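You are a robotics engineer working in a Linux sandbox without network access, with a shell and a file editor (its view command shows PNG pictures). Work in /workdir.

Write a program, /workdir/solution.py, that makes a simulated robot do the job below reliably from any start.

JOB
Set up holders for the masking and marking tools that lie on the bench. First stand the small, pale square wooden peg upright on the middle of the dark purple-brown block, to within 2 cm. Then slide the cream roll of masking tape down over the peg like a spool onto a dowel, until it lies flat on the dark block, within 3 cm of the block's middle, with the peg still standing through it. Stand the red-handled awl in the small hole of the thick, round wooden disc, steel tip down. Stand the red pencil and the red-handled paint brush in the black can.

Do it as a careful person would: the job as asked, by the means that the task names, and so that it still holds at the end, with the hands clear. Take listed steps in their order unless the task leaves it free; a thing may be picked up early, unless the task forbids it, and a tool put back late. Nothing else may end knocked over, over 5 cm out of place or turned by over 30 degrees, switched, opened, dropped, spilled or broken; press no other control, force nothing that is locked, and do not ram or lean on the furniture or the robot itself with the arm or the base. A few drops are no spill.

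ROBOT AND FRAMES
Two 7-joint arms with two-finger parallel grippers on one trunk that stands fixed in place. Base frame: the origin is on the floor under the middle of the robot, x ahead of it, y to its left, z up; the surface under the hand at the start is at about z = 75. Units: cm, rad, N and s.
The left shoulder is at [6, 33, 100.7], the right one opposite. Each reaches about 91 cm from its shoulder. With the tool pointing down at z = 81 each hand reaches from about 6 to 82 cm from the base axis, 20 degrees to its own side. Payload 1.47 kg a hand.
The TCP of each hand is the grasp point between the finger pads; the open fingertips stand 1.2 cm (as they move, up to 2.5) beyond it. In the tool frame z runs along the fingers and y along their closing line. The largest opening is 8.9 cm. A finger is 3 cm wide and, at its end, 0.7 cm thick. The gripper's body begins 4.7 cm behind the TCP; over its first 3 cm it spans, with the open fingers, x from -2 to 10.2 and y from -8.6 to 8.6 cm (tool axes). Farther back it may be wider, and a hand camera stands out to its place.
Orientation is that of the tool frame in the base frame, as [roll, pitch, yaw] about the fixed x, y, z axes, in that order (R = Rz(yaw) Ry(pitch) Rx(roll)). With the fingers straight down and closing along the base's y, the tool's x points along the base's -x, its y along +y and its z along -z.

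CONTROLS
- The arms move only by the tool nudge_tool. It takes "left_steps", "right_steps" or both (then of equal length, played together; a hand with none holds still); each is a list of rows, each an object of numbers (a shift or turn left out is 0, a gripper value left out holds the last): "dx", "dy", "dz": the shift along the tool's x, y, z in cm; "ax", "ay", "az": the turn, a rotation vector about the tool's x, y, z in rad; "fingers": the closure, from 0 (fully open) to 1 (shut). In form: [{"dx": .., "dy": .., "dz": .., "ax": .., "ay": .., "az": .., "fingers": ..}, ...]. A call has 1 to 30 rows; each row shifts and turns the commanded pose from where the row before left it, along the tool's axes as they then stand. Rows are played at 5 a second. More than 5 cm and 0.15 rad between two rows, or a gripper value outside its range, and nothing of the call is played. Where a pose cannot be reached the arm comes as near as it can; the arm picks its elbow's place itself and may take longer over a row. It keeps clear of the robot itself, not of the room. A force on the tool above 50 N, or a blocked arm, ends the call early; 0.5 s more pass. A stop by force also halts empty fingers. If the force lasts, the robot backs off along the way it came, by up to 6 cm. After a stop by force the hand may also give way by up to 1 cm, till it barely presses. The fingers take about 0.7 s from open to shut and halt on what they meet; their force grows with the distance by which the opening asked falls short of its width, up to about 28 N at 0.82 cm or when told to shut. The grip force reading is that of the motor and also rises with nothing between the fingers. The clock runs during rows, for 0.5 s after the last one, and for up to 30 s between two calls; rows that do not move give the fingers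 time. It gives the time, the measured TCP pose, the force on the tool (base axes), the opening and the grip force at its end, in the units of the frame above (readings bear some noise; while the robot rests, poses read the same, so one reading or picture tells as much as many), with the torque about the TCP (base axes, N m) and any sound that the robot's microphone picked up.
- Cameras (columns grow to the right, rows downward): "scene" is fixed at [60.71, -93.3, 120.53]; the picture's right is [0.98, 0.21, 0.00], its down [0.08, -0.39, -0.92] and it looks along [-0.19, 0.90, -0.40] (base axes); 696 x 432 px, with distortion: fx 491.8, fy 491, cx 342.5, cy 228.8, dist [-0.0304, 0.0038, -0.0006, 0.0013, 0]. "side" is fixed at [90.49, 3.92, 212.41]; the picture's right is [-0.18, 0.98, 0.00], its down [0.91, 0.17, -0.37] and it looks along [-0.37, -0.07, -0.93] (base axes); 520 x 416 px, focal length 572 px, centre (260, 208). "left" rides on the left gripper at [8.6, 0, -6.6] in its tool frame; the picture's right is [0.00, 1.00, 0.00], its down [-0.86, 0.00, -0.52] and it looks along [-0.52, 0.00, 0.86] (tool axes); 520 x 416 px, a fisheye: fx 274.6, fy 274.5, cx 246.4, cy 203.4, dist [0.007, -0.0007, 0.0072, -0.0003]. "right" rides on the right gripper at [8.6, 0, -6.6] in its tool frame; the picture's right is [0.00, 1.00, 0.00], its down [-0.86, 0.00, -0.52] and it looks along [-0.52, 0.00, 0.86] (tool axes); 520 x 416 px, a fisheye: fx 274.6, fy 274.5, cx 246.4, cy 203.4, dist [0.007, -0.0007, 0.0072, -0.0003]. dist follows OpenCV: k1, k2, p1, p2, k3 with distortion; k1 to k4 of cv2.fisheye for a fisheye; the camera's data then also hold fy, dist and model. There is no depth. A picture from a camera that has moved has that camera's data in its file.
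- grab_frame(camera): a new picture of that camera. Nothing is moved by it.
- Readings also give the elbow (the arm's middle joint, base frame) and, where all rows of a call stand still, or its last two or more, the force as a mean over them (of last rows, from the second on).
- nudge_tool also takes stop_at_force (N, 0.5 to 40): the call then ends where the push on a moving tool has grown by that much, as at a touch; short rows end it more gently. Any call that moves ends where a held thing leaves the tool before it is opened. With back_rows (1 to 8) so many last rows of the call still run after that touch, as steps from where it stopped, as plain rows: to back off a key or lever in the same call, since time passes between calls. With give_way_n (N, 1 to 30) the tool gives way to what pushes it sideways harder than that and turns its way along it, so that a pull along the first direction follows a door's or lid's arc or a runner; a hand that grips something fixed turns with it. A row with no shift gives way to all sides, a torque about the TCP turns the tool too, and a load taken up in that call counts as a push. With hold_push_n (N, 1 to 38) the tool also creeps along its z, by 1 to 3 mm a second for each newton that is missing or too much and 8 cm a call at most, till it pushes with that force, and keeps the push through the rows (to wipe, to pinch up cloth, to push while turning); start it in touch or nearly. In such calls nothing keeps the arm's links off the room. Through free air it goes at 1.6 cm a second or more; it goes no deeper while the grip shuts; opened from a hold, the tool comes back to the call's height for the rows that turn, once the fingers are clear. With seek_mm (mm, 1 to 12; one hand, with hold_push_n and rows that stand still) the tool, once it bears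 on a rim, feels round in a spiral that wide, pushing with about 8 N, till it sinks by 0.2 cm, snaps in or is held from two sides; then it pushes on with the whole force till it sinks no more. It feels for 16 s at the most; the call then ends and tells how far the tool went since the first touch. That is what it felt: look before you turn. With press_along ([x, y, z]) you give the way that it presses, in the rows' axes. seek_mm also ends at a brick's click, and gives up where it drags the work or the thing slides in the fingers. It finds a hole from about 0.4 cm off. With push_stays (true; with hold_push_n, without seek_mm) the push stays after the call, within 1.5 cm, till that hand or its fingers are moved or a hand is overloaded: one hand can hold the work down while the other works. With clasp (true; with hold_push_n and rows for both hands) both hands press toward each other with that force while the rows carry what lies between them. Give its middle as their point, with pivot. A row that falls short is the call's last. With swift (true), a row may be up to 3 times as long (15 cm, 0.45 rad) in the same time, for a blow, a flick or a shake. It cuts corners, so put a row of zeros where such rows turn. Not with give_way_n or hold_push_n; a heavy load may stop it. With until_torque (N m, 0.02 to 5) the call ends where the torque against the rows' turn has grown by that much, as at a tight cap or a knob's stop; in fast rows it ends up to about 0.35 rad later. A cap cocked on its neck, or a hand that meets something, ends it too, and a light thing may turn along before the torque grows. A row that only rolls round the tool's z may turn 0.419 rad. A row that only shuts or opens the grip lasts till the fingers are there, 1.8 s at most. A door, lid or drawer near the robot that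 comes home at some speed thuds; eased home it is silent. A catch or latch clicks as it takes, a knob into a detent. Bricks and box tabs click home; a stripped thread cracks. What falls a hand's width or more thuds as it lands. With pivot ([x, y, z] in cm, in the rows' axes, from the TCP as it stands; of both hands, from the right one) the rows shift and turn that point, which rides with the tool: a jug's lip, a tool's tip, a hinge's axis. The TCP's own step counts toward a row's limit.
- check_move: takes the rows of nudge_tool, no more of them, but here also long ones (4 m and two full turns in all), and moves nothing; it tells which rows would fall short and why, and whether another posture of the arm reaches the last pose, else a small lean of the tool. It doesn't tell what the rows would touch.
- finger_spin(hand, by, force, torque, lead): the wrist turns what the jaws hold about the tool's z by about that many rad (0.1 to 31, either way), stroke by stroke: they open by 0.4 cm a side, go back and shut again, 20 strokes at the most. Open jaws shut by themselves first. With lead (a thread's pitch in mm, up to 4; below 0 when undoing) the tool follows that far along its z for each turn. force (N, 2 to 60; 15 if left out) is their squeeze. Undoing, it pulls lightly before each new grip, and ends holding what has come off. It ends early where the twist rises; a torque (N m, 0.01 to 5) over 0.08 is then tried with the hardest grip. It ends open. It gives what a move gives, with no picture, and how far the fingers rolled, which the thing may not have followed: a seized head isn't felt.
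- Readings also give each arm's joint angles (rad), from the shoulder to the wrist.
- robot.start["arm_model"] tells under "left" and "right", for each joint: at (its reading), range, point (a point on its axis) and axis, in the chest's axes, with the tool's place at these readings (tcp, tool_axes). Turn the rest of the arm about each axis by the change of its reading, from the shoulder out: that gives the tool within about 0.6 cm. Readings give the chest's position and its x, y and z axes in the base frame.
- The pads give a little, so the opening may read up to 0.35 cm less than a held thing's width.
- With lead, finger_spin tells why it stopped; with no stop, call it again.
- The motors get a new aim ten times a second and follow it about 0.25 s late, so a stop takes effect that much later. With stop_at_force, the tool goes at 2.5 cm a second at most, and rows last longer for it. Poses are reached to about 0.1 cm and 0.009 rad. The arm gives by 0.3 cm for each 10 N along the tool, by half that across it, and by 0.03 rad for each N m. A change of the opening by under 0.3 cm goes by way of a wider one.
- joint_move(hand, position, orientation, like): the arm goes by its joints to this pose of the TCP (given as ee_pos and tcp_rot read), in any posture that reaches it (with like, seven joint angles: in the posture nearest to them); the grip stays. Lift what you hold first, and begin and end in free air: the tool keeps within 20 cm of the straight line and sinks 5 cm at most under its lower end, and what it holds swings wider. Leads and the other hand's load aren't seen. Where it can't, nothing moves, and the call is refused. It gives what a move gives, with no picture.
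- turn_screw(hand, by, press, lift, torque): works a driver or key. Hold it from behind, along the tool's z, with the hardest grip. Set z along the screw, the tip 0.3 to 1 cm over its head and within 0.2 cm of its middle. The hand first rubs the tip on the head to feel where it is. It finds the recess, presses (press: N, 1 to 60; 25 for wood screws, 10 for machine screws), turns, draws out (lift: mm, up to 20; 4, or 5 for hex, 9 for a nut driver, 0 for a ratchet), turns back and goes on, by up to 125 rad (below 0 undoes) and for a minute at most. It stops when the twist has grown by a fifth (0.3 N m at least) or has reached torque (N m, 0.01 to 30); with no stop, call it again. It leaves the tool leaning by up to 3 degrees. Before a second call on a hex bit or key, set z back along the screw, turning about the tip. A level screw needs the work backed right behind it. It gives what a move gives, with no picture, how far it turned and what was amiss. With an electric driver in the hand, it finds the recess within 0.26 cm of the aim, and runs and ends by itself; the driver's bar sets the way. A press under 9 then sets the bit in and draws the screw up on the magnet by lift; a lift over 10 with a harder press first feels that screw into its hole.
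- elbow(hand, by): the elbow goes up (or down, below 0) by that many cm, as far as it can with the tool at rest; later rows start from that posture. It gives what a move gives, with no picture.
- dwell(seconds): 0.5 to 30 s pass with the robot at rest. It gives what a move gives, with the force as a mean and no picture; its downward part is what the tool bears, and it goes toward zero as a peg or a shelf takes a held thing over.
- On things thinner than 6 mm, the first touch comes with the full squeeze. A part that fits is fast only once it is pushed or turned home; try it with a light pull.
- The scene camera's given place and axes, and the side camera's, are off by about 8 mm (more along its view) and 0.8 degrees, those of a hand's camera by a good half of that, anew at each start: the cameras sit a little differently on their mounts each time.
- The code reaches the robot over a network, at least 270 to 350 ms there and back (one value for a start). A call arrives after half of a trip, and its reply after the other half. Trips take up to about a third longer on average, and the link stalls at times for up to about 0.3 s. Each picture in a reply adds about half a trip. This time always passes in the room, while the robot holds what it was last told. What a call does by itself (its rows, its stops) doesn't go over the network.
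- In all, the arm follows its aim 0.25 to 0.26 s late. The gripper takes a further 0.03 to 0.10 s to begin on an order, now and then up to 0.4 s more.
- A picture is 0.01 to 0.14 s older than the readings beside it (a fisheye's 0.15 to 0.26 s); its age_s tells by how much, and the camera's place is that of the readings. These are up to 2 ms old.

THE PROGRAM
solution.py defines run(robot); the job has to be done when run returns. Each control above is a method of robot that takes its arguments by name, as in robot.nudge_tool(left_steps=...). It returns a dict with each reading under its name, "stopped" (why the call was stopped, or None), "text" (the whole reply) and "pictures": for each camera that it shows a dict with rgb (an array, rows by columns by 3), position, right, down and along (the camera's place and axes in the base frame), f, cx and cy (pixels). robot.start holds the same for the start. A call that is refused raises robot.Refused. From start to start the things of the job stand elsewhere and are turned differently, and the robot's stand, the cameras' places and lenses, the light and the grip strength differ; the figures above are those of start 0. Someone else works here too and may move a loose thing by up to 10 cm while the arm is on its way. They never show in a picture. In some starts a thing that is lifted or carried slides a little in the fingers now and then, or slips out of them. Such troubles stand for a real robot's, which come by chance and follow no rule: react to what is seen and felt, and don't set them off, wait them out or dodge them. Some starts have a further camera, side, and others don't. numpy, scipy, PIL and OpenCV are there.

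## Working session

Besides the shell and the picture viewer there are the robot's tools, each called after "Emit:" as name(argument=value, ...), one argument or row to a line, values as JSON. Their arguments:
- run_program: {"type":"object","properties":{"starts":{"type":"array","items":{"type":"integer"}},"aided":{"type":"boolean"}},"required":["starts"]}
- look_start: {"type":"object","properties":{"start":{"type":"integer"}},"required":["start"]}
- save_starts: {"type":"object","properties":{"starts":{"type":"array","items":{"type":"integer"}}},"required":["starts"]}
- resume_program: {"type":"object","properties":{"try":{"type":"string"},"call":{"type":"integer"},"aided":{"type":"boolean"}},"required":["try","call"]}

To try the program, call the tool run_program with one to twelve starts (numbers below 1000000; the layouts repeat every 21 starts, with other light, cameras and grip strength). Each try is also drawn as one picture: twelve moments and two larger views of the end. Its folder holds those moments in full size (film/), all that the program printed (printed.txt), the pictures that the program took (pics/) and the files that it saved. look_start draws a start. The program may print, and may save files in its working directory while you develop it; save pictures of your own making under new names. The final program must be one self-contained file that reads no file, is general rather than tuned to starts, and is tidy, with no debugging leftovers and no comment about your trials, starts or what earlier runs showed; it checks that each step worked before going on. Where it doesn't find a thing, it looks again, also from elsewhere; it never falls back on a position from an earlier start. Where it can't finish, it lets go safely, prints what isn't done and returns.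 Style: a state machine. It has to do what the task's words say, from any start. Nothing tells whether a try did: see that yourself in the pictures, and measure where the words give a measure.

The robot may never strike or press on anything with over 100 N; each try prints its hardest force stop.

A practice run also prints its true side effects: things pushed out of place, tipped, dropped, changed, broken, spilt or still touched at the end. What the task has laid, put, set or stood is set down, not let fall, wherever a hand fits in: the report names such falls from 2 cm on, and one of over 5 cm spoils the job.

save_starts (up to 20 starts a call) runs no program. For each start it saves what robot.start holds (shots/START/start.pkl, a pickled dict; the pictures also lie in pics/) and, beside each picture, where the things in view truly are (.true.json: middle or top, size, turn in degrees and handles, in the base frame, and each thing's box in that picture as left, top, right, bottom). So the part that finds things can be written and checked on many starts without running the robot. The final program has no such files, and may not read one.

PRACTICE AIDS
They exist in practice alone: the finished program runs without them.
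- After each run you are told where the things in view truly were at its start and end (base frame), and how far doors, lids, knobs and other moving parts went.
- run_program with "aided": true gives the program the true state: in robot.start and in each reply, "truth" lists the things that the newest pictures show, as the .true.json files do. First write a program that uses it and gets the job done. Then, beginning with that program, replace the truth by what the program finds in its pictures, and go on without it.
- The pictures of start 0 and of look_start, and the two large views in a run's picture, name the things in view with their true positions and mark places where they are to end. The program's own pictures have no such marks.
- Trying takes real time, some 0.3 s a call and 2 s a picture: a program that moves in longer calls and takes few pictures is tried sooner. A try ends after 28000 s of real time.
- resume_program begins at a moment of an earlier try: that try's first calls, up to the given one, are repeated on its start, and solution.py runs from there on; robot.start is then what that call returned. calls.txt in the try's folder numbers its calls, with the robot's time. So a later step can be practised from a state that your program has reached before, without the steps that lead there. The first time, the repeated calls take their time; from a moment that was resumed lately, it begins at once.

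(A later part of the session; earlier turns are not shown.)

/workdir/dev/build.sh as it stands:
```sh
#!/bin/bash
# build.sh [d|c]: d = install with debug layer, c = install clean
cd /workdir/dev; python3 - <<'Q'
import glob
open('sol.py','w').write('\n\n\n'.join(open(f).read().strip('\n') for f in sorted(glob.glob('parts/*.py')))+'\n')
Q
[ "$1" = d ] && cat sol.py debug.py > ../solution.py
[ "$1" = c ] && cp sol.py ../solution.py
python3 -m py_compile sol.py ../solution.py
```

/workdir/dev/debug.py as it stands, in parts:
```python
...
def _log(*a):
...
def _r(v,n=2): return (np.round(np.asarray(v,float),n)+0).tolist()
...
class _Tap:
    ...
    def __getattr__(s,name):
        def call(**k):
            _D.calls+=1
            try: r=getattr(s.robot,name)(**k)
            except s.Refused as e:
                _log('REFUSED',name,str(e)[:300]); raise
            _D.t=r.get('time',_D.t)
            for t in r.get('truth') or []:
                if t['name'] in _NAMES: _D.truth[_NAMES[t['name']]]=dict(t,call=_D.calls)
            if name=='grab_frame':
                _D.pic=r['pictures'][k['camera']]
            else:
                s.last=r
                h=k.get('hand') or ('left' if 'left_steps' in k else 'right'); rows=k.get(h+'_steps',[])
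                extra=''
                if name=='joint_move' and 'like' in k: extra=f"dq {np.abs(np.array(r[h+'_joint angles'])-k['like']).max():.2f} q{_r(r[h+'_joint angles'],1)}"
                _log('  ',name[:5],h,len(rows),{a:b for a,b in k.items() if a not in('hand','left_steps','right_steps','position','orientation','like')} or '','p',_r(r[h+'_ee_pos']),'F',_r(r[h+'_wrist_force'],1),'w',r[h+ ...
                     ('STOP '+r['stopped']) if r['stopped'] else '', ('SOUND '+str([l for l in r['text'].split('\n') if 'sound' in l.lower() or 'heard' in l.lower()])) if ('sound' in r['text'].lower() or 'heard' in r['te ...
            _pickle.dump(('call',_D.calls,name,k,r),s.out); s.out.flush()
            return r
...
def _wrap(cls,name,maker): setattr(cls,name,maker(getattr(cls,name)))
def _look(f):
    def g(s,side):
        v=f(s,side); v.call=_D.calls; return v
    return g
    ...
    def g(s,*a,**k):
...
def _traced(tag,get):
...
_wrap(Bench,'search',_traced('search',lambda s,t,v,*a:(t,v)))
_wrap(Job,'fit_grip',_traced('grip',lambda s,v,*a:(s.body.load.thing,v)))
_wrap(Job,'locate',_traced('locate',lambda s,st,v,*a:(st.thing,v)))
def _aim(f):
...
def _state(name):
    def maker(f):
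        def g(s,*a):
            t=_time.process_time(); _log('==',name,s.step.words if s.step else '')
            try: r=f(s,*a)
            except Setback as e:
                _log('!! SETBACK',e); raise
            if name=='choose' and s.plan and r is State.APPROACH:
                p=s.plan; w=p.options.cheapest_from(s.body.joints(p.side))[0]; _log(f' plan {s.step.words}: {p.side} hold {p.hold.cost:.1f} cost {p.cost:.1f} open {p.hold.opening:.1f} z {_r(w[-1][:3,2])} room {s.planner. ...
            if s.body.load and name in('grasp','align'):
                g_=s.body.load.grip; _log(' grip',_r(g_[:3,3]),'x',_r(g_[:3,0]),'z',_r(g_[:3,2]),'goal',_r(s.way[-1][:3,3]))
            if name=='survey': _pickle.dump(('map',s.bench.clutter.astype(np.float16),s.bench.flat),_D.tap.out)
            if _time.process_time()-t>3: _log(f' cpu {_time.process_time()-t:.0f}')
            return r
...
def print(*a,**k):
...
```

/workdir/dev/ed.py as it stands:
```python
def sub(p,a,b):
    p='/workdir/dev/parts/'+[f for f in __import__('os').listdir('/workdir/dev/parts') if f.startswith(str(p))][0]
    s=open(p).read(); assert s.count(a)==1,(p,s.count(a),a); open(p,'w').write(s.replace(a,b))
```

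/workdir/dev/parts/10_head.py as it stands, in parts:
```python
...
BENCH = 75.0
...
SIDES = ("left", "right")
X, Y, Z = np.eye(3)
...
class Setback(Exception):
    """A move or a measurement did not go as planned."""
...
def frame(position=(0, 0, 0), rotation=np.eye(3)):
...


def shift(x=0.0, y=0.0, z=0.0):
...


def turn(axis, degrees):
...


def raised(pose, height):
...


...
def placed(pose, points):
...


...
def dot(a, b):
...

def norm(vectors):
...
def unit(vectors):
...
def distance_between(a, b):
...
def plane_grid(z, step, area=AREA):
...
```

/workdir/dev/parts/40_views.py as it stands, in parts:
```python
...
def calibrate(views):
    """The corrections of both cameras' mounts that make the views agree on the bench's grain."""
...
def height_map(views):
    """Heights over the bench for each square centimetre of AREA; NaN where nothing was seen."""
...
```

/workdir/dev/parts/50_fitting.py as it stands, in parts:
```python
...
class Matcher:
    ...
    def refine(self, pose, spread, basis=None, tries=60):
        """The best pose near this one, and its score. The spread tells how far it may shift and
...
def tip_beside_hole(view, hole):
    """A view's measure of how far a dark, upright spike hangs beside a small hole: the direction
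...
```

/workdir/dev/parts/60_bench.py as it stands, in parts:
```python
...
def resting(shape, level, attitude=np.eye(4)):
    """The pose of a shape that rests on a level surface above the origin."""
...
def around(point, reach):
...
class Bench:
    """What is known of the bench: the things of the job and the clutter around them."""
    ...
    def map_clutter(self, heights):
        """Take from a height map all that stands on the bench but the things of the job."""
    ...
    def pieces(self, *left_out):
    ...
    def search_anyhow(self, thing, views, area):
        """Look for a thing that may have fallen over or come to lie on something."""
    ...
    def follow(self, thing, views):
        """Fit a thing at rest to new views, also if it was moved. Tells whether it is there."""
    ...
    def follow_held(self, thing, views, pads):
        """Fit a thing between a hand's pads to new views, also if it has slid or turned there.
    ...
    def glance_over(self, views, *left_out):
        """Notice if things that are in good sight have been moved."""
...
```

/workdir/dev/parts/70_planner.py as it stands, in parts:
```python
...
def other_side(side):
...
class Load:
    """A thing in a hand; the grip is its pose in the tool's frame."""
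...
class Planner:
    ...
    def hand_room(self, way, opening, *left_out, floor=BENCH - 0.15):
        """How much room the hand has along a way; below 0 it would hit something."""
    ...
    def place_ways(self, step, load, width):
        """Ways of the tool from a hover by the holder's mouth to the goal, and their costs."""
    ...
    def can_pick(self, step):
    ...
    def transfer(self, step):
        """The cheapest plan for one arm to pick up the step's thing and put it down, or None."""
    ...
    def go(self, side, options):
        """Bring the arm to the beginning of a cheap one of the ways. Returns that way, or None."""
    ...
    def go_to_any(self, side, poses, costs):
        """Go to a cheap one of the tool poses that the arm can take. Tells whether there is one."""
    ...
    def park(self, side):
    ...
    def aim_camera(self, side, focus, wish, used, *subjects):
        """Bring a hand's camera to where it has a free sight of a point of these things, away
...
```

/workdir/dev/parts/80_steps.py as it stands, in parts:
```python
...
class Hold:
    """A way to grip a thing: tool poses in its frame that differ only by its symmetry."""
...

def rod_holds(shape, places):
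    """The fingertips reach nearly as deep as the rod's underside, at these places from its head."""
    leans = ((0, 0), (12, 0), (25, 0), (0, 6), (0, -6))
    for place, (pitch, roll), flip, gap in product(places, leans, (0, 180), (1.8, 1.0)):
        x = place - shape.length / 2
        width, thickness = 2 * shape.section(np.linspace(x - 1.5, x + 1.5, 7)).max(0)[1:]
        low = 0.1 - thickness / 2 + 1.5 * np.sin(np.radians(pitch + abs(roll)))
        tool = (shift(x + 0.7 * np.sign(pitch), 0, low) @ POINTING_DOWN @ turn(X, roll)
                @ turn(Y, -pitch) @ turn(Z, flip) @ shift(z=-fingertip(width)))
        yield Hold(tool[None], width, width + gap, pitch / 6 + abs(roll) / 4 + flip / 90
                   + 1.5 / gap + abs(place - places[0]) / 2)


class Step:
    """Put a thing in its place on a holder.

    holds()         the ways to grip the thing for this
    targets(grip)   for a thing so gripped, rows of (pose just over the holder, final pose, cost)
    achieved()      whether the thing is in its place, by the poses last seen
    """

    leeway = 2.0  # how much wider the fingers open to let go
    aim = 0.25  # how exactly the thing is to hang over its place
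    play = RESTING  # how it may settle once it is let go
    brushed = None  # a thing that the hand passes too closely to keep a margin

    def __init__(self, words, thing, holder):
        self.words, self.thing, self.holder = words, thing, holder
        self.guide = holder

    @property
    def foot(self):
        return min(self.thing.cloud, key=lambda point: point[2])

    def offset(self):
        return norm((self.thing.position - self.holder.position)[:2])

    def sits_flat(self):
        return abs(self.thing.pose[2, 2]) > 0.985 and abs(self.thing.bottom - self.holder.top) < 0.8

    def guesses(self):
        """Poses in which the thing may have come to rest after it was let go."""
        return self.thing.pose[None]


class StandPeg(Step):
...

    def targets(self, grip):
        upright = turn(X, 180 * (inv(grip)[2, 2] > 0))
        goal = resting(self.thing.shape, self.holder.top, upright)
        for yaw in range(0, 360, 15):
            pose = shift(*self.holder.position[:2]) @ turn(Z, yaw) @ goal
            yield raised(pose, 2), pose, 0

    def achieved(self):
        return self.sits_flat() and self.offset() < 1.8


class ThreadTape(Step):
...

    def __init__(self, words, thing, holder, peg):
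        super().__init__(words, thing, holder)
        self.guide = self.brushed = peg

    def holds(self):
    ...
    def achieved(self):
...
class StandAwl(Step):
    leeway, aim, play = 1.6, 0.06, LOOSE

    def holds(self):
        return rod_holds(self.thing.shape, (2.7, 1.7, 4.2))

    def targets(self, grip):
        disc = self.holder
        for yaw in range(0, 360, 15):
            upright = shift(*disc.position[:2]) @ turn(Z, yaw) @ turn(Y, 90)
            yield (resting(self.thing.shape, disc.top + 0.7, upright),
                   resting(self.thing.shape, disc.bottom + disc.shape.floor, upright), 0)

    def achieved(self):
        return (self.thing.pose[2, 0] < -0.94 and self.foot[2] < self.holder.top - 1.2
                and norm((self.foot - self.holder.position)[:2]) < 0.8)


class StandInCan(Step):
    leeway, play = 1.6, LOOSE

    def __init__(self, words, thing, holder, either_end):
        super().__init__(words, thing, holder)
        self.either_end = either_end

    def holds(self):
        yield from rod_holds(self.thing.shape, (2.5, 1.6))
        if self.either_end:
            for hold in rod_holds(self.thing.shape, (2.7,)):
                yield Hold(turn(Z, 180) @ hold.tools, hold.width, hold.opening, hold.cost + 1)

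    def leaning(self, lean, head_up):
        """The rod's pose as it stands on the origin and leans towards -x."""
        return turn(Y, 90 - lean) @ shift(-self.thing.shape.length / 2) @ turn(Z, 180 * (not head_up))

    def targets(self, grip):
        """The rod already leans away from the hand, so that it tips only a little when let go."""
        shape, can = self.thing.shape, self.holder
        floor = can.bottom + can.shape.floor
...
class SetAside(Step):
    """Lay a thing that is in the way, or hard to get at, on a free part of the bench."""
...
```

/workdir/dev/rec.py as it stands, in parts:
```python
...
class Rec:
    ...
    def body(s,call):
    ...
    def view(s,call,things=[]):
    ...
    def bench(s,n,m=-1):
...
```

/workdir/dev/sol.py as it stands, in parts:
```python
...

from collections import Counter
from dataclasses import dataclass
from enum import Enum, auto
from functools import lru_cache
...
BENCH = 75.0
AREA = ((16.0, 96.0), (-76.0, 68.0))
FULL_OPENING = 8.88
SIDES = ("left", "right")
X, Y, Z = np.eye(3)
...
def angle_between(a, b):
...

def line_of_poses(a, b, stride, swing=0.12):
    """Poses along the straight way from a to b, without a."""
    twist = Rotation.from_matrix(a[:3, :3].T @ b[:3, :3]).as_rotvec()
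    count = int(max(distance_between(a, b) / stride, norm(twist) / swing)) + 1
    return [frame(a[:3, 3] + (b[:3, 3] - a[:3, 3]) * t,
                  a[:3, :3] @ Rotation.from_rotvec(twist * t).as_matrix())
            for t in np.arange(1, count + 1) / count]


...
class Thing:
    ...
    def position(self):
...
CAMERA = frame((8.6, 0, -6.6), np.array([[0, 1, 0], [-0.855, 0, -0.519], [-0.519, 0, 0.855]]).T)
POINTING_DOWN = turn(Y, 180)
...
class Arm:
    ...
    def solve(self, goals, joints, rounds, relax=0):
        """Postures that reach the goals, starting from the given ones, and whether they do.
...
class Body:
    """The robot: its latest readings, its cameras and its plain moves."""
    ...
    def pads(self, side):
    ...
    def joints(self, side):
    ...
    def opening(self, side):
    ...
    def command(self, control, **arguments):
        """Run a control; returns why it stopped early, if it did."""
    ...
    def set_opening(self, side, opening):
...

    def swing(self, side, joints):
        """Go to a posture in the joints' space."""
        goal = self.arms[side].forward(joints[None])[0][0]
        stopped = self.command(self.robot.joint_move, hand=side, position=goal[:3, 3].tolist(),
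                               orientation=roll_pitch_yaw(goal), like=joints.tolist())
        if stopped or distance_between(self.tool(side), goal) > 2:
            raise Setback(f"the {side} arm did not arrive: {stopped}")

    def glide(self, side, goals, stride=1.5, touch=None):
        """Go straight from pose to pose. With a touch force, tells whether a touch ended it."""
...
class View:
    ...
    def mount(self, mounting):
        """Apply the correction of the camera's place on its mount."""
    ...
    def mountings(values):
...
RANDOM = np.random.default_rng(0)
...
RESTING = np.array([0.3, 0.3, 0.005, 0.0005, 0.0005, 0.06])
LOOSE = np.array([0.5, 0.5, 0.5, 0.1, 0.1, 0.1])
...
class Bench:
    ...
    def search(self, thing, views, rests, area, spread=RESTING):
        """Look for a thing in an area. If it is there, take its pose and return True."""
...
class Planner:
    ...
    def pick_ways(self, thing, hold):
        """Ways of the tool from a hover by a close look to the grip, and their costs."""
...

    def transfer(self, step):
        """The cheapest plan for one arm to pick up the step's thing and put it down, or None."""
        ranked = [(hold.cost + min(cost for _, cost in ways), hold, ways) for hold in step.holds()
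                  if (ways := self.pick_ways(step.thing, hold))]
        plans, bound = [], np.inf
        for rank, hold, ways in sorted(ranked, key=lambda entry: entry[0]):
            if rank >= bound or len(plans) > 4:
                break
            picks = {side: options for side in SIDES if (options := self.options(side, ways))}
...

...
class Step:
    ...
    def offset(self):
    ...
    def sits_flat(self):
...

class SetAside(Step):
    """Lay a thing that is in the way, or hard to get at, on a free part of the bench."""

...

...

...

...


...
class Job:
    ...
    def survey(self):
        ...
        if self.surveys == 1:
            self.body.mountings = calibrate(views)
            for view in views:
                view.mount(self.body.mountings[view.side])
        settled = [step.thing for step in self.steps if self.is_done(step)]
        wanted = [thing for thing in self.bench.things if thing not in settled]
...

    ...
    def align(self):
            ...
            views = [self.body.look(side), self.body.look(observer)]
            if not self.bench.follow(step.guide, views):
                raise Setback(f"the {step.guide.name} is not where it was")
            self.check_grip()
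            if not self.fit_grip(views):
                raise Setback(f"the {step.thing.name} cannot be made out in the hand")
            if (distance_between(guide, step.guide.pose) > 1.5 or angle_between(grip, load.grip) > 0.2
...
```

```bash
cd /workdir/dev; cat > /tmp/e2.py <<'E'
from ed import sub
sub(80,'''def rod_holds(shape, places):
    """The fingertips reach nearly as deep as the rod's underside, at these places from its head."""
    leans = ((0, 0), (12, 0), (25, 0), (0, 6), (0, -6))
    for place, (pitch, roll), flip, gap in product(places, leans, (0, 180), (1.8, 1.0)):
''','''def rod_holds(shape, places, pitches=(12, 25)):
    """The fingertips reach nearly as deep as the rod's underside, at these places from its head."""
    leans = [(0, 0), (0, 6), (0, -6)] + [(pitch, 0) for pitch in pitches]
    for place, (pitch, roll), flip, gap in product(places, leans, (0, 180), (1.8, 1.0)):
''')
sub(80,'''    leeway = 2.0  # how much wider the fingers open to let go
    aim = 0.25  # how exactly the thing is to hang over its place
    play = RESTING  # how it may settle once it is let go
    brushed = None  # a thing that the hand passes too closely to keep a margin

    def __init__(self, words, thing, holder):
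        self.words, self.thing, self.holder = words, thing, holder
        self.guide = holder
''','''    leeway = 2.0  # how much wider the fingers open to let go
    aim = 0.25  # how exactly the thing is to hang over its place
    slack = 1.0  # how far over its place it may come to bear
    play = RESTING  # how it may settle once it is let go
    brushed = None  # a thing that the hand passes too closely to keep a margin
    after = None  # a step that has to be done before

    def __init__(self, words, thing, holder):
        self.words, self.thing, self.holder = words, thing, holder
        self.guide = holder  # what the thing is lined up with
        self.place = None  # where the thing was brought since it was last picked up

    @property
    def is_known(self):
        return all(thing.pose is not None for thing in (self.thing, self.holder, self.guide))
''')
sub(80,'''    def guesses(self):
        """Poses in which the thing may have come to rest after it was let go."""
        return self.thing.pose[None]
''','''    def sharpen(self, views):
        """Make the poses of the hanging thing and its holder agree better with these views."""

    def guesses(self):
        """Poses in which the thing may have come to rest after it was let go."""
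        return self.place[None]
''')
sub(80,'''    def __init__(self, words, thing, holder, peg):
        super().__init__(words, thing, holder)
        self.guide = self.brushed = peg
''','''    def __init__(self, words, thing, after):
        super().__init__(words, thing, after.holder)
        self.after = after
        self.guide = self.brushed = after.thing
''')
sub(80,'''    leeway, aim, play = 1.6, 0.06, LOOSE

    def holds(self):
        return rod_holds(self.thing.shape, (2.7, 1.7, 4.2))
''','''    leeway, aim, play = 1.6, 0.08, LOOSE

    def holds(self):
        return rod_holds(self.thing.shape, (2.7, 1.7, 4.2))

    def sharpen(self, views):
        """Close over the disc, the tip and the hole are measured against each other directly."""
        disc, tip = self.holder, placed(self.thing.pose, self.thing.shape.length / 2 * X[None])[0]
        hole = disc.position + disc.shape.top * Z
        measures = [tip_beside_hole(view, hole) for view in views if norm(tip - hole) < 1.6]
        rows = [(aside, dot(aside, tip - hole) - apart) for aside, apart in filter(None, measures)]
        if rows:
            ways, errors = map(np.array, zip(*rows))
            error = np.linalg.solve(ways.T @ ways + 0.03 * np.eye(3), ways.T @ errors)
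            disc.pose = frame(error) @ disc.pose
''')
sub(80,'''    leeway, play = 1.6, LOOSE

    def __init__(self, words, thing, holder, either_end):
        super().__init__(words, thing, holder)
        self.either_end = either_end

    def holds(self):
        yield from rod_holds(self.thing.shape, (2.5, 1.6))
        if self.either_end:
            for hold in rod_holds(self.thing.shape, (2.7,)):
                yield Hold(turn(Z, 180) @ hold.tools, hold.width, hold.opening, hold.cost + 1)
''','''    leeway, slack, play = 1.6, 1.8, LOOSE

    def __init__(self, words, thing, holder, fellow):
        super().__init__(words, thing, holder)
        self.fellow = fellow  # the other thing that goes into the can

    def holds(self):
        if self.thing.name == "brush":
            yield from rod_holds(self.thing.shape, (2.5, 1.6), (12, 25, 45))
            return
        yield from rod_holds(self.thing.shape, (2.5, 1.6))
        for hold in rod_holds(self.thing.shape, (2.7,)):
            yield Hold(turn(Z, 180) @ hold.tools, hold.width, hold.opening, hold.cost + 1)
''')
s=open('parts/80_steps.py').read()
a=s.index('''    def targets(self, grip):
        """The rod already leans away''');b=s.index('''    def achieved(self):
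        return (abs(self.thing.pose[2, 0]) > 0.7''')
s=s[:a]+'''    def compartments(self):
        """The parts of the can beside what already leans in it, as half spaces (normal, level)."""
        fellow = self.fellow
        if fellow.pose is None or norm((fellow.position - self.holder.position)[:2]) > 4.5:
            return [(Z, 0)]
        across = unit(np.cross(Z, fellow.pose[:3, 0]))
        return [(normal, (fellow.cloud @ normal).max()) for normal in (across, -across)]

    def targets(self, grip):
        """The rod goes down where it has the most room. If it can, it already leans away from the
        hand, so that it tips only a little when let go."""
        shape, can = self.thing.shape, self.holder
        floor = can.bottom + can.shape.floor
        feet = plane_grid(0, 0.4, around(can.position, 3.2)).reshape(-1, 1, 3)
        for yaw, lean in product(range(0, 360, 12), (18, 8, 0)):
            pose = turn(Z, yaw) @ resting(shape, floor, self.leaning(lean, inv(grip)[0, 3] < 0))
            cloud = placed(pose, shape.cloud)
            inside = feet + cloud[cloud[:, 2] < can.top + 0.8]
            from_wall = can.shape.bore - norm((inside - can.position)[..., :2]).max(1)
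            for normal, level in self.compartments():
                room = np.minimum(from_wall, (inside @ normal).min(1) - level)
                goal = frame(feet[room.argmax(), 0]) @ pose
                if room.max() > 0.3:
                    yield (raised(goal, can.top + 1.5 - floor), goal,
                           (18 - lean) / 12 + 1 / room.max())

    def guesses(self):
        can = self.holder
        floor = can.bottom + can.shape.floor + 0.3
        poses = [self.place]
        for yaw, lean, aside in product(range(0, 360, 8), (12, 20, 27, 33), (-2, -1, 0, 1, 2)):
            forth = (can.top - floor) * np.tan(np.radians(lean)) - np.sqrt(15 - aside ** 2)
            poses.append(shift(*can.position[:2], floor) @ turn(Z, yaw) @ shift(forth, aside)
                         @ self.leaning(lean, self.place[2, 0] < 0))
        return np.array(poses)

'''+s[b:]
open('parts/80_steps.py','w').write(s)
sub(30,'''    def swing(self, side, joints):''','''    def feel_for_hole(self, side):
        """Press the load down and feel round with it until it sinks."""
        self.command(self.robot.nudge_tool, hold_push_n=3, seek_mm=5,
                     press_along=(-self.tool(side)[2, :3]).tolist(), **{f"{side}_steps": [{}] * 5})

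    def swing(self, side, joints):''')
E
PYTHONPATH=. python3 /tmp/e2.py
cat > parts/90_job.py <<'E'
# --------------------------------------------------------------------------- the state machine

# Where the left camera looks down from, as (x, y, yaw in degrees); the right one mirrors it.
SURVEY_SPOTS = ((37, 7, 0), (35, 22, 40), (39, 37, 80), (53, 41, 125), (66, 34, 160),
                (66, 18, 160), (52, 14, 120), (50, 27, 100))
SURVEY_SHIFTS = ((0, 0), (3, 5), (-2, -3), (5, 0), (0, 8))  # one for each survey there may be
TRIES_PER_THING = 14


class State(Enum):
    SURVEY = auto()
    CHOOSE = auto()
    APPROACH = auto()
    GRASP = auto()
    CARRY = auto()
    ALIGN = auto()
    LOWER = auto()
    RELEASE = auto()
    INSPECT = auto()
    RECOVER = auto()
    LET_GO = auto()
    FINISH = auto()
    END = auto()


class Job:
    """Each state is a method that returns the next state; a Setback leads to RECOVER."""

    def __init__(self, robot):
        self.body, self.bench = Body(robot), Bench()
        self.planner = Planner(self.body, self.bench)
        can, block, disc, tape, peg, brush, pencil, awl = self.bench.things
        first = StandPeg("stand the peg on the block", peg, block)
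        self.steps = [first, ThreadTape("slide the tape over the peg", tape, first),
                      StandAwl("stand the awl in the disc", awl, disc),
                      StandInCan("stand the pencil in the can", pencil, can, brush),
                      StandInCan("stand the brush in the can", brush, can, pencil)]
        self.step, self.plan, self.way = first, None, None
        self.viewpoints = []  # from where the free hand has watched the present load
        self.unchecked = {}  # for each holder not seen since the last release, its latest step
        self.tries = Counter()
        self.surveys = 0

    def run(self):
        state = State.SURVEY
        while state is not State.END:
            try:
                state = getattr(self, state.name.lower())()
            except Setback as setback:
                print(f"{state.name}: {setback}")
                self.tries[self.step.thing] += 1
                if state is State.FINISH:
                    state = State.END
                elif self.tries[self.step.thing] > TRIES_PER_THING + 6:
                    state = State.FINISH
                elif self.tries[self.step.thing] > TRIES_PER_THING + 3:
                    state = State.LET_GO
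                else:
                    state = State.RECOVER
        undone = [step.words for step in self.steps if not self.is_done(step)]
        print("Not done: " + "; ".join(undone) if undone else "All done.")

    def is_done(self, step):
        held = self.body.load and self.body.load.thing is step.thing
        return step.is_known and not held and step.achieved()

    def look(self, side):
        return self.body.look(side, self.bench.pieces())

    def survey(self):
        """Look over the whole bench with both hands: calibrate, find the things, map the rest."""
        if self.surveys == len(SURVEY_SHIFTS):
            return State.CHOOSE
        spots = np.add(SURVEY_SPOTS, (*SURVEY_SHIFTS[self.surveys], 0))
        self.surveys += 1
        self.way, views = None, []
        for side in SIDES:
            self.planner.park(other_side(side))
            self.body.set_opening(side, 0)
            sign = self.body.arms[side].sign
            for x, y, yaw in spots:
                tool = turn(Z, sign * yaw) @ POINTING_DOWN @ turn(Y, 23)
                tool[:3, 3] = (x, sign * y + 3 * (sign - 1), 114) - tool[:3, :3] @ CAMERA[:3, 3]
                if self.planner.go_to_any(side, tool[None], np.zeros(1)):
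                    views.append(self.look(side))
        self.body.calibrate(views)
        self.find_all(views)
        self.bench.map_clutter(height_map(views))
        return State.CHOOSE

    def find_all(self, views):
        """Find anew all things but those of finished steps."""
        settled = [thing for step in self.steps if self.is_done(step)
                   for thing in (step.thing, step.holder)]
        wanted = [thing for thing in self.bench.things if thing not in settled]
        for thing in wanted:
            thing.pose = None
        for thing in wanted:
            step = next((step for step in self.steps if step.thing is thing), None)
            if not self.locate(thing, step, views, WITHIN_REACH):
                print(f"The {thing.name} is not to be seen.")

    def locate(self, thing, step, views, area):
        """Find a thing: in its place if its step has brought it there, else anywhere in the area."""
        thing.pose = None
        if step and step.place is not None and (step.holder is None or step.holder.pose is not None):
            matcher, guesses = self.bench.matcher(thing, views), step.guesses()
            pose, score = matcher.refine(guesses[np.argmax(matcher.score(guesses))], step.play,
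                                         tries=200)
            thing.pose = pose if score > 0.75 * thing.sure else None
            if score > thing.sure:
                return True
        return self.bench.search_anyhow(thing, views, area) or thing.pose is not None

    def choose(self):
        """Plan the first step that is not done, or first move a thing that is in its way."""
        pending = [step for step in self.steps
                   if not self.is_done(step) and self.tries[step.thing] < TRIES_PER_THING]
        if self.surveys < len(SURVEY_SHIFTS) and not all(step.is_known for step in pending):
            return State.SURVEY
        pending = [step for step in pending if step.is_known]
        ready = [step for step in pending if not step.after or self.is_done(step.after)]
        if not ready and self.unchecked:
            self.step = self.unchecked.popitem()[1]
            return State.INSPECT
        if not ready:
            return State.FINISH
        self.step, tape = ready[0], self.bench["tape"]
        self.tries[self.step.thing] += 1
        if isinstance(self.step, StandPeg) and self.step.is_covered_by(tape):
            self.step = SetAside(tape, self.bench)
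        self.plan = self.planner.transfer(self.step)
        awkward = self.hemmed_in(pending[1:]) if self.plan else self.step.thing
        if awkward:
            aside = SetAside(awkward, self.bench)
            plan = self.planner.transfer(aside)
            if plan:
                self.step, self.plan = aside, plan
        if self.plan:
            return State.APPROACH
        print(f"There seems to be no way to {self.step.words}.")
        self.tries[ready[0].thing] += 4
        return State.SURVEY

    def hemmed_in(self, later_steps):
        """A thing of a later step that could no longer be picked up after the planned one."""
        thing = self.step.thing
        now, thing.pose = thing.pose, self.plan.outcome
        stuck = [step.thing for step in later_steps if step.thing is not thing
                 and distance_between(step.thing.pose, thing.pose) < 22
                 and not self.planner.can_pick(step)]
        thing.pose = now
        return stuck[0] if stuck else None

    def approach(self):
        """Come down to just over the thing, and look twice on the way for where it now is."""
        side, thing, self.way = self.plan.side, self.step.thing, None
        self.planner.park(other_side(side))
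        self.body.set_opening(side, self.plan.hold.opening)
        self.way = self.planner.go(side, self.plan.options)
        if self.way is None:
            raise Setback(f"the {side} arm finds no free way to the {thing.name}")
        for close in (False, True):
            if close and self.body.glide(side, [self.way[1]], touch=5):
                raise Setback(f"the hand met something over the {thing.name}")
            views, before = [self.look(side)], thing.pose
            if not self.bench.follow(thing, views) or has_moved(before, thing.pose):
                raise Setback(f"the {thing.name} is not where it was")
            self.bench.glance_over(views, thing)
            self.way = thing.pose @ inv(before) @ self.way
            if self.planner.hand_room(self.way, self.plan.hold.opening, thing) < -0.1:
                raise Setback(f"there is no room for the hand at the {thing.name}")
        return State.GRASP

    def grasp(self):
        """Go down on the thing, shut the fingers and lift it."""
        side, thing, goal = self.plan.side, self.step.thing, self.way[2]
        for step in self.steps:
            if step.thing is thing:
                step.place = None
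        if self.body.glide(side, [raised(goal, 0.3)], 0.4, touch=4):
            raise Setback(f"the fingers met something at the {thing.name}")
        if not isinstance(thing.shape, Rod):
            self.body.glide(side, [goal], 0.4, touch=4)
        elif self.body.glide(side, [raised(goal, -0.3)], 0.08, touch=2.5):
            self.body.glide(side, [raised(self.body.tool(side), 0.1)])
        self.body.set_opening(side, 0)
        self.body.load, self.viewpoints = Load(side, thing, inv(goal) @ thing.pose), []
        self.check_grip()
        self.body.glide(side, [self.way[1]], 0.8)
        self.body.glide(side, [self.way[0]])
        self.check_grip()
        return State.CARRY

    def holds_load(self):
        width = self.plan.hold.width
        return max(0.25, 0.6 * width - 0.3) < self.body.opening(self.plan.side) < width + 0.9

    def check_grip(self):
        if not self.holds_load():
            raise Setback(f"the {self.step.thing.name} is not between the fingers")

    def watch_load(self):
        """Look with both hands at how the load sits in the fingers. Returns the views."""
        load, views = self.body.load, [self.look(side) for side in SIDES]
        self.check_grip()
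        if not self.bench.follow_held(load.thing, views, self.body.pads(load.side)):
            raise Setback(f"the {load.thing.name} cannot be made out in the hand")
        load.grip = inv(self.body.tool(load.side)) @ load.thing.pose
        return views

    def carry(self):
        """Bring the load to a hover over its place."""
        load, self.way = self.body.load, None
        self.planner.park(other_side(load.side))
        ways = self.planner.place_ways(self.step, load, self.body.opening(load.side))
        options = self.planner.options(load.side, ways)
        self.way = options and self.planner.go(load.side, options)
        if self.way is None:
            words, self.step = self.step.words, SetAside(load.thing, self.bench)
            raise Setback(f"with this grip there is no way to {words}")
        self.check_grip()
        self.step.place = self.way[2] @ load.grip
        return State.ALIGN

    def align(self):
        """Watch the load and its holder with both cameras until the one hangs over the other."""
        step, load = self.step, self.body.load
        guide, grip = step.guide and step.guide.pose, load.grip
        planned = self.way @ grip
        self.post_observer()
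        for attempt in range(7):
            views = self.watch_load()
            if has_moved(grip, load.grip):
                raise Setback(f"the {load.thing.name} has slid in the fingers")
            moved = np.eye(4)
            if step.guide:
                self.check_holder(views, guide)
                step.sharpen(views)
                moved = step.guide.pose @ inv(guide)
            self.way = moved @ planned @ inv(load.grip)
            step.place = moved @ planned[2]
            now, wanted = load.thing.cloud, placed(self.way[1], load.cloud)
            lowest = wanted[:, 2] < wanted[:, 2].min() + 1
            if attempt and norm((now - wanted)[lowest, :2].mean(0)) < step.aim * (1 + attempt / 5):
                return State.LOWER
            height = self.body.tool(load.side)[2, 3] - self.way[1][2, 3]
            if self.body.glide(load.side, [raised(self.way[1], max(height - 3, 0)), self.way[1]],
                               touch=5):
                raise Setback(f"the {load.thing.name} met something over its place")
        raise Setback(f"the {load.thing.name} does not come to hang over its place")

    def post_observer(self):
        """Have the free hand's camera watch the load's lower end, across the fingers if it can."""
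        load, observer = self.body.load, other_side(self.body.load.side)
        across = self.body.tool(load.side)[:3, 1]
        focus = self.step.foot + Z - 4 * Z
        if not self.planner.aim_camera(observer, focus,
                                       lambda ways: 5 * (1 - np.abs(unit(ways * (1, 1, 0)) @ across))
                                       + 4 * ways[:, 2] ** 2,
                                       self.viewpoints[-3:], load.thing, self.step.guide):
            self.planner.shunned[load.side].append(self.body.joints(load.side))
        self.viewpoints.append((self.body.tool(observer) @ CAMERA)[:3, 3])

    def check_holder(self, views, expected):
        """See that the step's guide is where it is expected; else find it and what goes with it."""
        step = self.step
        if self.bench.follow(step.guide, views) and not has_moved(expected, step.guide.pose):
            return
        for earlier in self.steps_on(step.holder):
            if earlier.thing not in (step.thing, step.guide):
                self.bench.follow(earlier.thing, views)
        if step.holder is not step.guide:
            self.bench.follow(step.holder, views)
        raise Setback(f"the {step.guide.name} is not where it was")

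    def steps_on(self, holder):
        return [step for step in self.steps if step.holder is holder and step.place is not None
                and step.thing.pose is not None]

    def lower(self):
        """Go down until the load bears on something; that has to be at the expected height."""
        side, step, goal = self.plan.side, self.step, self.way[2]
        touched = (self.body.glide(side, [raised(goal, 0.7)], 0.3, touch=3)
                   or self.body.glide(side, [raised(goal, -0.7)], 0.1, touch=3))
        self.check_grip()
        if isinstance(step, StandAwl) and abs(step.foot[2] - step.holder.top) < 0.6:
            self.body.feel_for_hole(side)
        short = self.body.tool(side)[2, 3] - goal[2, 3]
        if short > step.slack:
            raise Setback(f"the {step.thing.name} stopped {short:.1f} cm over its place")
        if not touched:
            self.watch_load()
            if not step.achieved():
                raise Setback(f"the {step.thing.name} did not come to bear on anything")
        return State.RELEASE

    def release(self):
        """Open the fingers a little and draw the hand up."""
        side, load, self.body.load = self.plan.side, self.body.load, None
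        self.unchecked = {step.holder: step for step in self.steps if self.is_done(step)}
        self.body.set_opening(side, self.body.opening(side) + self.step.leeway)
        self.body.glide(side, [raised(self.body.tool(side), 2.5)], 0.4)
        self.rise(side)
        return State.INSPECT

    def rise(self, side):
        """Go straight up to the height of the hover."""
        tool = self.body.tool(side)
        if self.way is not None and tool[2, 3] < self.way[0][2, 3] - 0.5:
            self.body.glide(side, [raised(tool, self.way[0][2, 3] - tool[2, 3])])

    def inspect(self):
        """Find out where the step's thing has come to be, and what else was put on its holder,
        looking from more and more sides."""
        step, thing, views, self.way = self.step, self.step.thing, [], None
        if thing.pose is None:
            return State.CHOOSE
        self.unchecked.pop(step.holder, None)
        focus = np.r_[thing.position[:2], min(thing.position[2], BENCH + 8)]
        side = SIDES[int(focus[1] < 0)]
        lost = list(dict.fromkeys(self.steps_on(step.holder) + [step]))
        if step.place is None:
            lost = [step]
        subjects = [step.holder] + [other.thing for other in lost]
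        self.planner.park(other_side(side))
        while lost and len(views) < 4:
            self.planner.aim_camera(side, focus, lambda ways: 8 * np.abs(ways[:, 2] - 0.85),
                                    [view.eye for view in views], *subjects)
            views.append(self.look(side))
            if len(views) > 1:
                if step.place is not None and step.holder:
                    self.bench.follow(step.holder, views)
                lost = [other for other in lost
                        if not self.locate(other.thing, other, views, around(focus, 28))]
        self.bench.glance_over(views, *subjects)
        print(f"{step.words}: {'done' if not lost and step.achieved() else 'not done'}")
        return State.CHOOSE

    def recover(self):
        """Get the hand clear, then go on with the load or look for the thing."""
        if not self.plan:
            return State.CHOOSE
        side, load = self.plan.side, self.body.load
        if load and not self.holds_load():
            self.body.load = None
            self.body.set_opening(side, max(self.plan.hold.opening, self.body.opening(side) + 1))
        self.rise(side)
        if not self.body.load:
            return State.INSPECT
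        if self.tries[load.thing] > TRIES_PER_THING:
            self.step = SetAside(load.thing, self.bench)
        return State.CARRY

    def let_go(self):
        """As a last resort, lower what is held until it bears on something, and let go of it."""
        load = self.body.load
        if not load:
            return State.CHOOSE
        tool = self.body.tool(load.side)
        self.way = [tool]
        with suppress(Setback):
            self.body.glide(load.side, [raised(tool, BENCH - 1 - load.thing.bottom)], 0.4, touch=3)
        return State.RELEASE

    def finish(self):
        for side in SIDES:
            self.planner.park(side)
        return State.END


def run(robot):
    Job(robot).run()
E
```

```text
(no output)
```

```bash
cd /workdir/dev; cat > /tmp/e3.py <<'E'
from ed import sub
sub(10,'from collections import Counter\n','from collections import Counter\nfrom contextlib import suppress\n')
sub(10,'''AREA = ((16.0, 96.0), (-76.0, 68.0))
''','''AREA = ((16.0, 96.0), (-76.0, 68.0))
WITHIN_REACH = ((16.0, 88.0), (-66.0, 60.0))
''')
sub(10,'''def line_of_poses(''','''def has_moved(before, after):
    return distance_between(before, after) > 1.5 or angle_between(before, after) > 0.2


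def line_of_poses(''')
sub(90,'''        self.body.calibrate(views)
''','''        self.body.mountings = calibrate(views)
        for view in views:
            view.mount(self.body.mountings[view.side])
''')
sub(90,'''            if not self.locate(thing, step, views, WITHIN_REACH):
                print(f"The {thing.name} is not to be seen.")

    def locate(self, thing, step, views, area):
        """Find a thing: in its place if its step has brought it there, else anywhere in the area."""
        thing.pose = None
        if step and step.place is not None and (step.holder is None or step.holder.pose is not None):
            matcher, guesses = self.bench.matcher(thing, views), step.guesses()
            pose, score = matcher.refine(guesses[np.argmax(matcher.score(guesses))], step.play,
                                         tries=200)
            thing.pose = pose if score > 0.75 * thing.sure else None
            if score > thing.sure:
                return True
        return self.bench.search_anyhow(thing, views, area) or thing.pose is not None
''','''            if not (self.bench.search(thing, views, [resting(thing.shape, BENCH)], WITHIN_REACH)
                    or step and self.is_in_place(step, views, thing.sure)
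                    or self.bench.search_anyhow(thing, views, WITHIN_REACH)):
                print(f"The {thing.name} is not to be seen.")

    def is_in_place(self, step, views, least):
        """Whether a thing shows, with at least this score, where its step has brought it."""
        if step.place is None or step.holder and step.holder.pose is None:
            return False
        matcher, guesses = self.bench.matcher(step.thing, views), step.guesses()
        pose, score = matcher.refine(guesses[np.argmax(matcher.score(guesses))], step.play,
                                     tries=200)
        if score > least:
            step.thing.pose = pose
        return score > least
''')
sub(90,'''        step, thing, views, self.way = self.step, self.step.thing, [], None
        if thing.pose is None:
            return State.CHOOSE
        self.unchecked.pop(step.holder, None)
        focus = np.r_[thing.position[:2], min(thing.position[2], BENCH + 8)]
        side = SIDES[int(focus[1] < 0)]
        lost = list(dict.fromkeys(self.steps_on(step.holder) + [step]))
        if step.place is None:
            lost = [step]
        subjects = [step.holder] + [other.thing for other in lost]
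        self.planner.park(other_side(side))
        while lost and len(views) < 4:
            self.planner.aim_camera(side, focus, lambda ways: 8 * np.abs(ways[:, 2] - 0.85),
                                    [view.eye for view in views], *subjects)
            views.append(self.look(side))
            if len(views) > 1:
                if step.place is not None and step.holder:
                    self.bench.follow(step.holder, views)
                lost = [other for other in lost
                        if not self.locate(other.thing, other, views, around(focus, 28))]
        self.bench.glance_over(views, *subjects)
        print(f"{step.words}: {'done' if not lost and step.achieved() else 'not done'}")
        return State.CHOOSE
''','''        step, views, self.way = self.step, [], None
        if step.thing.pose is None:
            return State.CHOOSE
        brought = step.holder and step.place is not None
        missing = self.steps_on(step.holder) if brought else [step]
        subjects = [other.thing for other in missing] + [step.holder if brought else None]
        focus = np.r_[step.thing.position[:2], min(step.thing.position[2], BENCH + 8)]
        side = SIDES[int(focus[1] < 0)]
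        self.planner.park(other_side(side))
        while missing and len(views) < 4:
            self.planner.aim_camera(side, focus, lambda ways: 8 * np.abs(ways[:, 2] - 0.85),
                                    [view.eye for view in views], *subjects)
            views.append(self.look(side))
            if len(views) > 1:
                if brought:
                    self.bench.follow(step.holder, views)
                missing = [other for other in missing if not (
                    self.is_in_place(other, views, other.thing.sure)
                    or self.bench.search_anyhow(other.thing, views, around(focus, 28)))]
        for other in missing:
            if not self.is_in_place(other, views, 0.7 * other.thing.sure):
                other.thing.pose = None
        self.bench.glance_over(views, *subjects)
        if brought:
            self.unchecked.pop(step.holder, None)
            print(f"{step.words}: {'done' if self.is_done(step) else 'not done'}")
        return State.CHOOSE
''')
sub(90,'''        focus = self.step.foot + Z - 4 * Z
''','''        focus = np.r_[load.thing.position[:2], load.thing.bottom - 3]
''')
sub(90,'''            words, self.step = self.step.words, SetAside(load.thing, self.bench)
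            raise Setback(f"with this grip there is no way to {words}")
''','''            words = self.step.words
            self.set_load_aside()
            raise Setback(f"with this grip there is no way to {words}")
''')
sub(90,'''        self.step.place = self.way[2] @ load.grip
        return State.ALIGN
''','''        self.step.place = self.way[2] @ load.grip
        return State.ALIGN

    def set_load_aside(self):
        self.step.place = None
        self.step = SetAside(self.body.load.thing, self.bench)
''')
sub(90,'''        if self.tries[load.thing] > TRIES_PER_THING:
            self.step = SetAside(load.thing, self.bench)
''','''        if self.tries[load.thing] > TRIES_PER_THING or not self.may_begin(self.step):
            self.set_load_aside()
''')
sub(90,'''    def look(self, side):''','''    def may_begin(self, step):
        return not step.after or self.is_done(step.after)

    def look(self, side):''')
sub(90,"[step for step in pending if not step.after or self.is_done(step.after)]","[step for step in pending if self.may_begin(step)]")
sub(90,'''        if self.bench.follow(step.guide, views) and not has_moved(expected, step.guide.pose):
            return
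''','''        if not self.bench.follow(step.guide, views):
            self.bench.search_anyhow(step.guide, views, around(step.guide.position, 22))
        elif not has_moved(expected, step.guide.pose):
            return
''')
sub(90,'''        self.plan = self.planner.transfer(self.step)
        awkward''','''        whim = 0.5 * (self.tries[ready[0].thing] - 1)
        self.plan = self.planner.transfer(self.step, whim)
        awkward''')
sub(90,"plan = self.planner.transfer(aside)","plan = self.planner.transfer(aside, whim)")
sub(90,'''StandInCan("stand the pencil''','''StandPencil("stand the pencil''')
sub(90,'''StandInCan("stand the brush''','''StandBrush("stand the brush''')
sub(70,'''    def transfer(self, step):
        """The cheapest plan for one arm to pick up the step's thing and put it down, or None."""
        ranked = [(hold.cost + min(cost for _, cost in ways), hold, ways) for hold in step.holds()
                  if (ways := self.pick_ways(step.thing, hold))]
''','''    def transfer(self, step, whim):
        """The cheapest plan for one arm to pick up the step's thing and put it down, or None.
        Each hold gets a chance cost of up to the whim, so that a new try may use another."""
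        holds = [replace(hold, cost=hold.cost + whim * RANDOM.random()) for hold in step.holds()]
        ranked = [(hold.cost + min(cost for _, cost in ways), hold, ways) for hold in holds
                  if (ways := self.pick_ways(step.thing, hold))]
''')
sub(10,'from dataclasses import dataclass\n','from dataclasses import dataclass, replace\n')
sub(80,'''    def holds(self):
        if self.thing.name == "brush":
            yield from rod_holds(self.thing.shape, (2.5, 1.6), (12, 25, 45))
            return
        yield from rod_holds(self.thing.shape, (2.5, 1.6))
        for hold in rod_holds(self.thing.shape, (2.7,)):
            yield Hold(turn(Z, 180) @ hold.tools, hold.width, hold.opening, hold.cost + 1)

''','')
sub(80,'''class SetAside(Step):''','''class StandPencil(StandInCan):
    def holds(self):
        """By the eraser's end or, failing that, by the point."""
        yield from rod_holds(self.thing.shape, (2.5, 1.6))
        for hold in rod_holds(self.thing.shape, (2.7,)):
            yield replace(hold, tools=turn(Z, 180) @ hold.tools, cost=hold.cost + 1)


class StandBrush(StandInCan):
    def holds(self):
        return rod_holds(self.thing.shape, (2.5, 1.6), (12, 25, 45))


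class SetAside(Step):''')
sub(80,'''    def achieved(self):
        return self.sits_flat() and self.offset() < 1.8
''','''    def is_covered_by(self, thing):
        return (thing.pose is not None and thing.bottom > self.holder.top - 2
                and norm((thing.position - self.holder.position)[:2]) < 9)

    def achieved(self):
        return self.sits_flat() and self.offset() < 1.8
''')
s=open('debug.py').read()
s=s.replace('''    def g(s,side):
        v=f(s,side); v.call''','''    def g(s,*a):
        v=f(s,*a); v.call''')
s=s.replace('''_wrap(Job,'fit_grip',_traced('grip',lambda s,v,*a:(s.body.load.thing,v)))
_wrap(Job,'locate',_traced('locate',lambda s,st,v,*a:(st.thing,v)))''','''_wrap(Bench,'follow_held',_traced('grip',lambda s,t,v,*a:(t,v)))
_wrap(Job,'is_in_place',_traced('locate',lambda s,st,v,*a:(st.thing,v)))
_tbh=tip_beside_hole
def tip_beside_hole(v,h):
    r=_tbh(v,h); _log('  tip',v.side,r and (_r(r[0]),round(r[1],2))); return r''')
s=s.replace("('STOP '+r['stopped']) if r['stopped'] else '',","('STOP '+r['stopped']) if r['stopped'] else '', ('SEEK '+r['text'][:420].replace('\\n',' | ')) if 'seek_mm' in k else '',")
open('debug.py','w').write(s)
E
PYTHONPATH=. python3 /tmp/e3.py; bash build.sh; python3 -m pyflakes sol.py 2>&1 | head
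```

```text
python3.13: No module named pyflakes
```

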